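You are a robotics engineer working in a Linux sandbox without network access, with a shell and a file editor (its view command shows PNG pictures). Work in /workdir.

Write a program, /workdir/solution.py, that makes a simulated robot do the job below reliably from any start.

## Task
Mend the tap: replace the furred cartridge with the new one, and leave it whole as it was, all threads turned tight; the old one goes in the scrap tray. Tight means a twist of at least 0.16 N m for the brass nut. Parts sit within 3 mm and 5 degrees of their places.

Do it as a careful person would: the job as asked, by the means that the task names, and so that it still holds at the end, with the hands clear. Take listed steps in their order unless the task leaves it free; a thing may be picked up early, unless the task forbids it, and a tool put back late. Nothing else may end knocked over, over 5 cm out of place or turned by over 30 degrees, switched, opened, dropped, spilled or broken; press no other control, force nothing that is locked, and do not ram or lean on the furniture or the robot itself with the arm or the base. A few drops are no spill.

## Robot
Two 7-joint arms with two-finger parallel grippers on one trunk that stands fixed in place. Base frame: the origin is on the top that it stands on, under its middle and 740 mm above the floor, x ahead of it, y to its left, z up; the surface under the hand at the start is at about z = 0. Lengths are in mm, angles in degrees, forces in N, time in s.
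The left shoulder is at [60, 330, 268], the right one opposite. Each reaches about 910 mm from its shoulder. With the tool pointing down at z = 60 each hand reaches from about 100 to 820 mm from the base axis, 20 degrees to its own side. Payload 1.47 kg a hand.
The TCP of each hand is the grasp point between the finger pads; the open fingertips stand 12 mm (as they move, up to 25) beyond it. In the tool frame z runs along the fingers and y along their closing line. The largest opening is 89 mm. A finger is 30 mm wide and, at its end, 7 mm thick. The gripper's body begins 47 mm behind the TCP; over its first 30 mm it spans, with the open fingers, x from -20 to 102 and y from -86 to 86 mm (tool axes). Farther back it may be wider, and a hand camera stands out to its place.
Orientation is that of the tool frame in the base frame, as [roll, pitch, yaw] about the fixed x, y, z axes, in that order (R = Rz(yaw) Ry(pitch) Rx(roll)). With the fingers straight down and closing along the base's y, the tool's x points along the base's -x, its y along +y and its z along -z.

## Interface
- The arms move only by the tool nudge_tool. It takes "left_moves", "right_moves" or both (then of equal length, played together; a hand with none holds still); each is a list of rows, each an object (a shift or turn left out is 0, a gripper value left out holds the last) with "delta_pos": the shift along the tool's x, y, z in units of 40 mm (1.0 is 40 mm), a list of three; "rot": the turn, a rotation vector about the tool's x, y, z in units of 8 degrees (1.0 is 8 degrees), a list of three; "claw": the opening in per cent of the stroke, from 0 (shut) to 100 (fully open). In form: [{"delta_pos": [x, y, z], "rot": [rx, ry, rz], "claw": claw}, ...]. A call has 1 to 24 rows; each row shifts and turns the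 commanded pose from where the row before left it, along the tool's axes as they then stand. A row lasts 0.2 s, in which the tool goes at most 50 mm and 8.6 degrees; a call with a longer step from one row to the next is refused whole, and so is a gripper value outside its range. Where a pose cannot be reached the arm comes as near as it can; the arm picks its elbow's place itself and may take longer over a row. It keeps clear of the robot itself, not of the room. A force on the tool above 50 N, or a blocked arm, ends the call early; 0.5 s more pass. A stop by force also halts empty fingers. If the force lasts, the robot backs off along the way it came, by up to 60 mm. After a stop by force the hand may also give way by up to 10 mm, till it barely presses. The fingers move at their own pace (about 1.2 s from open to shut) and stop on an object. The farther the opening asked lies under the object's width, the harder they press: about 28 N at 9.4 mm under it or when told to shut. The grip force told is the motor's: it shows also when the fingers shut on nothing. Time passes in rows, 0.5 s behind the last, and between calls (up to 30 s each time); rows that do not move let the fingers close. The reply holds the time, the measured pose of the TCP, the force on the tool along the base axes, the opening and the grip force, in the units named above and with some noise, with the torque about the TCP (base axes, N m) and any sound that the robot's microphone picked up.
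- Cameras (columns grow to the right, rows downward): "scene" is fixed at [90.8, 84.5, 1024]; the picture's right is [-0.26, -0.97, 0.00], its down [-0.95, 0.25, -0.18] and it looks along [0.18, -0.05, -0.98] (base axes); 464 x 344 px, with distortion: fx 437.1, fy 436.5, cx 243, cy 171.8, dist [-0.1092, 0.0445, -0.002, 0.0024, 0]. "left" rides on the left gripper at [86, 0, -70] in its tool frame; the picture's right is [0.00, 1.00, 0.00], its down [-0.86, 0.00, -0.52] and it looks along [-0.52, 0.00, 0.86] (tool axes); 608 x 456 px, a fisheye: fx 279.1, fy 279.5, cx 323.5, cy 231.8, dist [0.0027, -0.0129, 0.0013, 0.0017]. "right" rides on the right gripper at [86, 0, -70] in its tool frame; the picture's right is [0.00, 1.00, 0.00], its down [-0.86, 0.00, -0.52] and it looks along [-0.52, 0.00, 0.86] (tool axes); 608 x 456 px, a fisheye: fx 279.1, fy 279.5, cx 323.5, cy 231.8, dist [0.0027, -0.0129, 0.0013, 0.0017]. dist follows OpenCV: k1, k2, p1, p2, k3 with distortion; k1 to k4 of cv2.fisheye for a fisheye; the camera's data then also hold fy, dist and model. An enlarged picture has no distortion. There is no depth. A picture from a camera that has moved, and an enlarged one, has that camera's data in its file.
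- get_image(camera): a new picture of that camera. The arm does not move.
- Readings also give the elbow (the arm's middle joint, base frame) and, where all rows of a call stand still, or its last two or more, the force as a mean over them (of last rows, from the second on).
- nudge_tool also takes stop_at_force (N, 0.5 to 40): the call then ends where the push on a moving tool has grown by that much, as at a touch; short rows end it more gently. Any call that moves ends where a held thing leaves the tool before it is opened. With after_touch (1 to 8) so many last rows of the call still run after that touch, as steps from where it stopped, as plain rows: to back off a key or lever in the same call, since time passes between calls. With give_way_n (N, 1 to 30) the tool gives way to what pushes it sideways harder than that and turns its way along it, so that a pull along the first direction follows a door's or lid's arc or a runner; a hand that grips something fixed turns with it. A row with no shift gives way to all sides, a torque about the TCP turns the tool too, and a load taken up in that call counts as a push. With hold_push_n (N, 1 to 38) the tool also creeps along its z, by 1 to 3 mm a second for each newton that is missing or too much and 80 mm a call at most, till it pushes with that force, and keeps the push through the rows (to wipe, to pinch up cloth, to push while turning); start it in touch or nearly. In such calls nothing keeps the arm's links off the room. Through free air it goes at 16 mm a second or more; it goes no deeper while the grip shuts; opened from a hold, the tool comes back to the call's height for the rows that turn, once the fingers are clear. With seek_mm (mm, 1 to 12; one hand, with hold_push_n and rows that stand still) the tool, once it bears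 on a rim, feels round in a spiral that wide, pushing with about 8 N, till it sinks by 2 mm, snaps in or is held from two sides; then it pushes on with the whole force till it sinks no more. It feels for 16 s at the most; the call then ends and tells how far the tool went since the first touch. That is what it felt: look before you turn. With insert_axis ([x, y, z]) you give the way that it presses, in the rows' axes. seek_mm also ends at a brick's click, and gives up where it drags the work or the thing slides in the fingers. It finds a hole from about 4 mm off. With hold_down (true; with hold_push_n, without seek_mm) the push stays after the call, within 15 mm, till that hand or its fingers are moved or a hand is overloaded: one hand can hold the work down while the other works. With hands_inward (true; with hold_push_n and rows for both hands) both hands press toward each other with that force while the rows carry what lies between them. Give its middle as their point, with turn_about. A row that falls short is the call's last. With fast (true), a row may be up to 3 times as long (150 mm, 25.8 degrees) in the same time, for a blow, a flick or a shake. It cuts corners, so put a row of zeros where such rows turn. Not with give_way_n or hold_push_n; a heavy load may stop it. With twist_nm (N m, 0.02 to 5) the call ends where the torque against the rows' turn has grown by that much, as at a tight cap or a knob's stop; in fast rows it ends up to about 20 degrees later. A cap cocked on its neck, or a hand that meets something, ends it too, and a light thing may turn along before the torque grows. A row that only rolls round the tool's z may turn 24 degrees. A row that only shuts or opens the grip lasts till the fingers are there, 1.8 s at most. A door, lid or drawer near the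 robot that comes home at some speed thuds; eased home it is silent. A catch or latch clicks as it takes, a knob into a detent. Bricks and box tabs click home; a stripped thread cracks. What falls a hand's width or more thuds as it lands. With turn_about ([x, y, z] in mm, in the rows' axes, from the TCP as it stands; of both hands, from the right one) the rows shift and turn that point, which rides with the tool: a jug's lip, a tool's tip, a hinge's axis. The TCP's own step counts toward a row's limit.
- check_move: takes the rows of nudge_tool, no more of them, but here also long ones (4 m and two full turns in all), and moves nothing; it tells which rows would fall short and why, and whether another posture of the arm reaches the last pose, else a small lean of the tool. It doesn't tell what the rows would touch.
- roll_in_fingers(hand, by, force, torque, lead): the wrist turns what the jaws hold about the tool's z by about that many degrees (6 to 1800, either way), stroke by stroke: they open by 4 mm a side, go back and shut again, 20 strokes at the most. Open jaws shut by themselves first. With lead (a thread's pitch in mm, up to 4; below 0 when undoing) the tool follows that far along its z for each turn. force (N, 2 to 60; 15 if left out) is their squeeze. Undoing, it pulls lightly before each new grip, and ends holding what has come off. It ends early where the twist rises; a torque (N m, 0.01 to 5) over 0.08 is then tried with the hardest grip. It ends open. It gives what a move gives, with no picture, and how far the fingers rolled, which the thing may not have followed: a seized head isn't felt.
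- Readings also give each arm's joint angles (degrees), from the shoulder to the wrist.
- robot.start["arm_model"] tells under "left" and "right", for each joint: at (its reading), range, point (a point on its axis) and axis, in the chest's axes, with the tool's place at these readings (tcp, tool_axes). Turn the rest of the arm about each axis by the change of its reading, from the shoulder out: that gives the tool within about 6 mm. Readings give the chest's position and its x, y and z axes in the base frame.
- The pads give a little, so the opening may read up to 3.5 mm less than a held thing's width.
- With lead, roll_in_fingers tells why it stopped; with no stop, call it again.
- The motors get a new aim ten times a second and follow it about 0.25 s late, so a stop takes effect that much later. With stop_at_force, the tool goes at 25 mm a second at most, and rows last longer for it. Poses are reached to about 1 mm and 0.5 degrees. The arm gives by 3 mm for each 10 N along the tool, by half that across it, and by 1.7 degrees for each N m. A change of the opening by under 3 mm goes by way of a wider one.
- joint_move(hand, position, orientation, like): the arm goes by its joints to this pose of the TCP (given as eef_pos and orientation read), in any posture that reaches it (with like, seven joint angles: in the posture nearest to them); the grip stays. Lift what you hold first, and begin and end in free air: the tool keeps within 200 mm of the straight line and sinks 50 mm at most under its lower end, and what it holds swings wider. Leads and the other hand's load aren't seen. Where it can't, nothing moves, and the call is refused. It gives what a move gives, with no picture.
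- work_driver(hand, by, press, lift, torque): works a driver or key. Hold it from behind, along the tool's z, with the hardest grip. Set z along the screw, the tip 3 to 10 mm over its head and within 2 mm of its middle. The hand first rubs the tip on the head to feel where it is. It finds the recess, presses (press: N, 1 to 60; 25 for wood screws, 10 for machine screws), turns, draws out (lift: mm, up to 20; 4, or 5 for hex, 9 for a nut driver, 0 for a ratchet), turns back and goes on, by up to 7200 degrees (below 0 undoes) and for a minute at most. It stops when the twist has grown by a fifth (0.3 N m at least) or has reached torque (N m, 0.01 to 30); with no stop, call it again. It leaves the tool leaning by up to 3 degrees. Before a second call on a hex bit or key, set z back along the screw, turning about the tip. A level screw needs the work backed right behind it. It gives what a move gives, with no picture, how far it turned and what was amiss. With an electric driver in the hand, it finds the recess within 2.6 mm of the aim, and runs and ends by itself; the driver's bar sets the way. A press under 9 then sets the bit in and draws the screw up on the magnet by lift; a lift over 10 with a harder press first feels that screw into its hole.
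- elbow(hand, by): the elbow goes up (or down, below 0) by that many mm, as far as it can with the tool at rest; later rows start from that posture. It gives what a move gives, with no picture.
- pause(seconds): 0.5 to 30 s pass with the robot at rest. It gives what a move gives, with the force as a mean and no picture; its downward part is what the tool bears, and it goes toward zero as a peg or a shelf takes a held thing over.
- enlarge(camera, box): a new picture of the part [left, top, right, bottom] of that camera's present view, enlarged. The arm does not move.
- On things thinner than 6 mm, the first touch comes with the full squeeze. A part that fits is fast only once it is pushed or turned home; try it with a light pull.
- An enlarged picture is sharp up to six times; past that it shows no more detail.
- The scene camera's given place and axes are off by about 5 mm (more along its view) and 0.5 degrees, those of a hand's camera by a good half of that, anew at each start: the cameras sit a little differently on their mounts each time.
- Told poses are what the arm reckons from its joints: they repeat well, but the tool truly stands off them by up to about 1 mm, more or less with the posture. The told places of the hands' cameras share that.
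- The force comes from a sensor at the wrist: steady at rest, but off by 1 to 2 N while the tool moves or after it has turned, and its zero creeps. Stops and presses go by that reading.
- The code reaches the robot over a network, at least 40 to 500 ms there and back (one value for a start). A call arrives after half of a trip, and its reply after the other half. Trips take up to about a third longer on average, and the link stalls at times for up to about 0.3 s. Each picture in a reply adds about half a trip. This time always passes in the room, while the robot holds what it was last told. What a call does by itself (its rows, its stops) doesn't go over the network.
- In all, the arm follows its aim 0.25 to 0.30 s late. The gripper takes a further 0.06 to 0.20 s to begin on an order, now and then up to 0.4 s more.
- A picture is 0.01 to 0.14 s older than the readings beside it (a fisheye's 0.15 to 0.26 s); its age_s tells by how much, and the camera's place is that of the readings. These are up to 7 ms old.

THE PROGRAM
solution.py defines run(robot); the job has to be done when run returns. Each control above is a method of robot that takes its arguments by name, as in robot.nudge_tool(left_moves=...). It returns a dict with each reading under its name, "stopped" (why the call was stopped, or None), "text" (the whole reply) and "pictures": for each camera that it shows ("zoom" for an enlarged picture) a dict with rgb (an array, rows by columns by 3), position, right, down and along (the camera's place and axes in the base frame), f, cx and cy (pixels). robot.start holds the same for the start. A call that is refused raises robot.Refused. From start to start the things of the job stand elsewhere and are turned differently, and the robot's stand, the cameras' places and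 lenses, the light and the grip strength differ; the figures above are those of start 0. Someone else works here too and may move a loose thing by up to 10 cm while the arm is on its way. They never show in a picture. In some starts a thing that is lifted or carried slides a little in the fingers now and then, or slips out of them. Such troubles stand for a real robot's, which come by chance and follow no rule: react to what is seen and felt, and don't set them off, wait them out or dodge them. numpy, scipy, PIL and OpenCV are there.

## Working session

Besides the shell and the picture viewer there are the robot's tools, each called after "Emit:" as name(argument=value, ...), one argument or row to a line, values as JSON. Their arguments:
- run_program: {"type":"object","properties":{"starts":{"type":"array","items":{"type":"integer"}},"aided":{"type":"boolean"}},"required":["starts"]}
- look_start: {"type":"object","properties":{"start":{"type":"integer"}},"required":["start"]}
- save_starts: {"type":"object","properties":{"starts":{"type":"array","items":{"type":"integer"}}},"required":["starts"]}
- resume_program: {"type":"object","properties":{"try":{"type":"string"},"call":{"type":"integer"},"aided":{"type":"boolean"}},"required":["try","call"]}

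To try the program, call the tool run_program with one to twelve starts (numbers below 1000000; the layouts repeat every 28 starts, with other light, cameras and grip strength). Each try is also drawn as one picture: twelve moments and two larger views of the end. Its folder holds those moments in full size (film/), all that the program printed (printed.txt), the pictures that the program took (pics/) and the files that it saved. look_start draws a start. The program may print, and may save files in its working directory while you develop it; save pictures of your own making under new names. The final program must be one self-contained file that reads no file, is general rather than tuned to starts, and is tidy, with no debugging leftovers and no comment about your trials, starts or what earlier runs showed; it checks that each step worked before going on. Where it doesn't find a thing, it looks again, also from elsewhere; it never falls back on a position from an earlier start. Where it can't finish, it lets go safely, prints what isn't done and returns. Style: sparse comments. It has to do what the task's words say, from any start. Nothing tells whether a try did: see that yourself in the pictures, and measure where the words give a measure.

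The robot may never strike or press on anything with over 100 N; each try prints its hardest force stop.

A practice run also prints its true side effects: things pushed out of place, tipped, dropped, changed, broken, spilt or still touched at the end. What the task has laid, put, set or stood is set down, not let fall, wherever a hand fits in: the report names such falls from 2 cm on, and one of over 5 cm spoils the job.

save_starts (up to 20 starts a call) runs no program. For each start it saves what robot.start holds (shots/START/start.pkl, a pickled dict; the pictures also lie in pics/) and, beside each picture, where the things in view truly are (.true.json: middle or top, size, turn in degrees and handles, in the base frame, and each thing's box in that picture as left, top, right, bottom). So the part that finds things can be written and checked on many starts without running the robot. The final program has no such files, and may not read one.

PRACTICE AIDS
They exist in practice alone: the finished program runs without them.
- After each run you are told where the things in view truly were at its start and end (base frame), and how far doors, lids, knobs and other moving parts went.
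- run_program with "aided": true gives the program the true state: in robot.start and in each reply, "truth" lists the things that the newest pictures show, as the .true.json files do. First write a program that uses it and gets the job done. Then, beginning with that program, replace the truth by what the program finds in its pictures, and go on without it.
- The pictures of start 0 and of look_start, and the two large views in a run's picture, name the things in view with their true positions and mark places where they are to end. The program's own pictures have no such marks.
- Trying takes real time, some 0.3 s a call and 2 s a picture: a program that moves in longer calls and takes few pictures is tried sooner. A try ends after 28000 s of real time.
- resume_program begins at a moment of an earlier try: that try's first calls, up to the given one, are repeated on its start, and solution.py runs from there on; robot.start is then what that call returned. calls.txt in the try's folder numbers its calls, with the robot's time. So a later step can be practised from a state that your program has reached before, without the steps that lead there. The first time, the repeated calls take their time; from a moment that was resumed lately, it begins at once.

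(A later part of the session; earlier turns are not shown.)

```bash
cd /workdir; cat src/z_dev.py src/z_flip.py src/x_probe.py; cat show.sh mont.py; ls runs; ls runs/025_start62 | head -30
```

```text
# ---- development logging ----
import os, time, traceback
np.set_printoptions(precision=2, suppress=True, linewidth=200)
_print = print
def print(*a, **k):
    t = ' '.join(map(str, a))
    if 'trying again' in t or t.startswith('Stopped') or '!!' in t or 'BARE False' in t: DEV['notes'].append('%d %s' % (DEV['n'], t.strip()[:130]))
    LOG.write(t + '\n'); LOG.flush()
LOG = open('log.txt', 'w')
DEV = dict(notes=[], truth={}, clock=0, n=0, depth=0, last={})
NAMES = {'cap': 'lever cap', 'lever': 'tap lever', 'shroud': 'chrome shroud', 'nut': 'brass nut'}
def _true(part):
    t = DEV['truth'].get(NAMES.get(part.name, part.name))
    return 'true %s yaw %s tilt %s @%.0f' % (t['centre'], t['yaw'], t['tilt'], t['at']) if t else ''
class Spy:
    def __init__(s, r): s.r, s.start, s.Refused = r, r.start, r.Refused
    def __getattr__(s, name):
        def call(**k):
            r = getattr(s.r, name)(**k); DEV['n'] += 1; DEV['clock'] = r.get('clock', DEV['clock'])
            for t in r.get('truth') or []:
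                if 'centre' in t:
                    o = DEV['truth'].get(t['name'])
                    if o and np.linalg.norm(np.subtract(o['centre'], t['centre'])) > 6 and t['name'] != DEV.get('held'): print('      !! moved', t['name'], o['centre'], t['centre'], t['tilt'])
                    DEV['truth'][t['name']] = dict(t, at=DEV['clock'])
            if name == 'check_move' and 'short' in r['text']: print('      check:', r['text'][:140])
            return r
        return call
def _wrap(cls, name, after=None, before=None):
    f = getattr(cls, name)
    def g(self, *a, **k):
        if before: before(self, *a, **k)
        r = f(self, *a, **k)
        if after: after(self, r, *a, **k)
        return r
    setattr(cls, name, g)
_read = Hand.read
def _rd(s, r):
    _read(s, r)
    if not hasattr(s, 'aim'): return
    extra = [l[:230] for l in r['text'].split('\n') if not l.startswith(('left_', 'right_', 'chest', 'clock', 'right joints', 'left joints'))]
    print('%3d %6.1f %s' % (DEV['n'], r['clock'], s.side[0]), s.pose.pos, 'e', s.pose.pos - s.aim.pos, 'yaw %.1f lean %.1f' % (s.pose.yaw, 180 - s.pose.lean), 'F', s.force, 'M', s.moment, 'w', s.width, 'J7 %d' % s.wrist, ' | '.join(extra).replace('the force on the tool changed by as much as was asked; the commanded pose now lies on', 'FORCE')[:260])
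Hand.read = _rd
def _fit(v, r, stack, *a, **k):
    if DEV['depth']: return
    print('      fit n=%d pos %s lean %.1f yaw %.1f match %.2f' % (DEV['n'], r.pose.pos, r.pose.lean, r.pose.yaw, r.match))
    key = DEV['n']; im, best = DEV['last'].get(key, (None, -1))
    if r.match <= best: return
    DEV['last'] = {key: (None, r.match)}
    im = v.rgb[..., ::-1].copy(); _, px, n = v.outline(stack, r.pose); g, w = v.nearest_edges(px, n, 2)
    for p, gg, ww in zip(px, g, w): cv2.circle(im, tuple(int(c) for c in np.rint(p * 8)), 12, (0, 255, 0) if ww > .5 and abs(gg) < 1.2 else (255, 0, 255), -1, cv2.LINE_AA, 3)
    cv2.putText(im, '%d %s %.2f' % (key, DEV.get('step', ''), r.match), (3, 24), 0, .8, (0, 255, 255), 2)
    cv2.imwrite('fit_%03d.jpg' % key, im)
_wrap(View, 'fit', _fit)
def _in(*a, **k): DEV['depth'] += 1
def _out(v, r, stack, *a, **k): DEV['depth'] -= 1; _fit(v, r, stack)
_wrap(View, 'best_fit', _out, _in)
_wrap(View, 'measure', lambda v, r, part, *a, **k: _out(v, r, part.stack), _in)
for _n in 'survey calibrate take park scrap mount tip_up turn_over align_lever find_tap_again search unscrew tighten let_go'.split():
    def _b(s, *a, _n=_n, **k):
        DEV['step'] = _n + ' ' + (a[0].name if a and isinstance(a[0], Part) else ''); print('##', DEV['step'], 'cpu %.0f' % time.process_time())
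    _wrap(Job, _n, before=_b)
_wrap(Job, 'calibrate', lambda s, r: print('   CAL', s.hand.mount_error, s.tap.pos, s.tap.yaw, _true(CAP)))
_wrap(Job, 'look_at', lambda s, r, part, pose: print('   SEEN', part.name, r and r(part.middle), r and 'yaw %.1f lean %.1f' % (r.yaw, r.lean), _true(part)))
_wrap(Job, 'look_in_hand', lambda s, r: print('   HELD', s.part.name, r, s.held.pos, turn_of(s.held.rot @ down(0)), _true(s.part)))
_wrap(Job, 'sight_tap', lambda s, r: print('   TAP', s.tap.pos, '%.1f' % s.tap.yaw))
_wrap(Job, 'sight_tray', lambda s, r: print('   TRAY', s.tray.pos, '%.1f' % s.tray.yaw, r))
_wrap(Job, 'is_bare', lambda s, r, *a: print('   BARE', r, a))
_wrap(Job, 'lower', lambda s, r, part, tool: print('   LOWER', part.name, r, s.hand.pose.pos - tool.pos))
_wrap(Job, 'grasp', lambda s, r, part, tool: DEV.update(held=NAMES.get(part.name, part.name)))
_wrap(Job, 'release', lambda s, r: DEV.update(held=None))
_run = run
def run(robot):
    try: _run(Spy(robot))
    except Exception: print(traceback.format_exc()); DEV['notes'].append('CRASH ' + traceback.format_exc()[-400:])
    _print('\n'.join(DEV['notes'][-14:])); _print('END', DEV['n'], DEV['clock'])
# dev: pretend that a part is upside down, so that it really gets turned over; then recover
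PLAN = {(321, 179): CAP, (337, 124): SHROUD, (345, 150): NUT, (369, 139): LEVER}
_steps, _look, _init = Job.steps, Job.look_at, Job.__init__
def _ini(s, robot):
    _init(s, robot); t = [t for t in robot.start['truth'] if t['name'] == 'mixer tap' and 'centre' in t][0]['centre']
    DEV['flip'] = next((p for k, p in PLAN.items() if np.hypot(k[0] - t[0], k[1] - t[1]) < 3), None)
Job.__init__ = _ini
def _lk(s, part, pose):
    if not DEV.get('pretend'): return _look(s, part, pose)
    r = _look(s, part, part.flipped(pose)); return r and part.flipped(r)
Job.look_at = _lk
_lih = Job.look_in_hand
def _lh(s):
    if not DEV.get('pretend'): return _lih(s)
    s.held = s.part.flipped(s.held); r = _lih(s); s.held = s.part.flipped(s.held); return r
Job.look_in_hand = _lh
def _st(s):
    for name, f in _steps(s):
        yield name, f
        part = DEV['flip']
        if part and name == 'take off the ' + part.name:
            def pretend():
                print('!! pretend'); DEV['pretend'] = True; s.where[part] = part.flipped(s.where[part])
                s.transfer(part, s.park)
                DEV['pretend'] = False; s.where[part] = part.flipped(s.where[part]); print('!! for real')
                s.transfer(part, s.park)
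            yield 'flip', pretend
            return
Job.steps = _st
np.set_printoptions(precision=2, suppress=True, linewidth=200)
class H(Hand):
    def __init__(self, robot, side):
        self.robot, self.side, self.loaded, self.snapped = robot, side, False, False
        self.read(robot.start); self.aim, self.trust = self.pose, 1
    def read(s, r):
        Hand.read(s, r); s.text = ' | '.join(l[:120] for l in r['text'].split('\n') if not l.startswith(('left', 'right_', 'chest', 'clock', 'right joints')))
    def say(s, what): print(what, s.pose.pos, 'J7 %d' % s.wrist, 'F', s.force, 'M', s.moment, 'w', s.width, s.text[:110])
def run(robot):
    h = H(robot, 'left'); h.say('start')
    def jm(pose, **k):
        try: r = robot.joint_move(hand='left', position=pose.pos.tolist(), orientation=Rotation.from_matrix(pose.rot).as_euler('xyz', degrees=True).tolist(), **k)
        except robot.Refused as e: print('refused', str(e)[:200]); return False
        h.read(r); h.aim = h.pose; print('   joints', r['left_joint angles'], r['left_elbow'], r['clock'], h.text[:150]); return True
    lever = Pose(np.array([370., -40, 365]), turn(90 * UP) @ turn(180 * X))
    for name, rot in (('down', turn(-90 * Y)), ('up', turn(90 * Y) @ turn(180 * X))):
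        handle = lever @ Pose(np.array([110, 0, 8.5]), rot)
        if not jm(handle @ upright(-70 * UP)): continue
        h.say(name)
        print(h.move(handle, step=10)); h.say('in')
        print(h.roll(-180 if h.wrist > 0 else 180, step=12)); h.say('rolled')
        print(h.move(h.aim @ upright(-70 * UP), step=15)); h.say('back')
        robot.get_image(camera='scene')
        jm(ASIDE)
# show.sh RUN from to
cut -c1-${W:-230} runs/$1/log.txt | awk '/^      fit/ && $NF<0.33 && !/lean 0.0/ {next} {print}' | sed 's/stopped in row \([0-9]*\) (right hand): FORCE.*/FSTOP \1/; s/  */ /g' | awk -v a=$2 -v b=$3 '/^ ?[0-9]+ [0-9.]+ [rl] /{n=$1} n>=a && n<=b && NF {print}'
import sys,cv2,numpy as np
def mont(files,out,cols=3,w=None,rot=False):
    ims=[cv2.imread(f) if isinstance(f,str) else f for f in files]
    if rot: ims=[cv2.rotate(i,cv2.ROTATE_180) for i in ims]
    if w: ims=[cv2.resize(i,(w,int(i.shape[0]*w/i.shape[1])),interpolation=cv2.INTER_AREA if w<i.shape[1] else cv2.INTER_CUBIC) for i in ims]
    H=max(i.shape[0] for i in ims);W=max(i.shape[1] for i in ims)
    rows=(len(ims)+cols-1)//cols
    o=np.zeros((rows*H,cols*W,3),np.uint8)
    for k,i in enumerate(ims):
        o[k//cols*H:k//cols*H+i.shape[0],k%cols*W:k%cols*W+i.shape[1]]=i
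        if isinstance(files[k],str): cv2.putText(o,'/'.join(files[k].split('/')[-3:]).replace('/pics',''),(k%cols*W+3,k//cols*H+14),0,0.45,(0,255,0),1)
    cv2.imwrite(out,o)
if __name__=='__main__':
    mont(sys.argv[4:],sys.argv[1],int(sys.argv[2]),int(sys.argv[3]) or None)
002_start0
003_start0
004_start0
005_start0
006_start0
007_start0
008_start0
009_start0
010_start0
011_start0
012_start0
013_start0
014_start2
014_start5
014_start6
014_start8
015_start28
015_start29
015_start30
015_start31
015_start32
015_start34
015_start35
015_start37
015_start38
015_start39
015_start40
015_start41
016_start1
017_start0
017_start1
017_start2
017_start6
018_start1
018_start10
018_start11
018_start12
018_start13
018_start28
018_start3
018_start4
018_start5
018_start7
018_start8
018_start9
019_start8
020_start29
020_start35
021_start56
021_start58
021_start59
021_start60
021_start61
021_start62
021_start64
021_start65
021_start66
021_start67
021_start68
021_start69
022_start59
023_start59
024_start58
025_start56
025_start59
025_start60
025_start62
025_start67
025_start68
025_start69
026_start68
calls.txt
film
film.png
fit_008.jpg
fit_010.jpg
fit_012.jpg
fit_014.jpg
fit_016.jpg
fit_018.jpg
fit_020.jpg
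fit_023.jpg
fit_025.jpg
fit_036.jpg
fit_043.jpg
fit_055.jpg
fit_062.jpg
fit_073.jpg
fit_080.jpg
fit_119.jpg
fit_125.jpg
fit_139.jpg
fit_144.jpg
fit_147.jpg
fit_158.jpg
fit_163.jpg
fit_170.jpg
fit_181.jpg
fit_192.jpg
fit_197.jpg
fit_204.jpg
```

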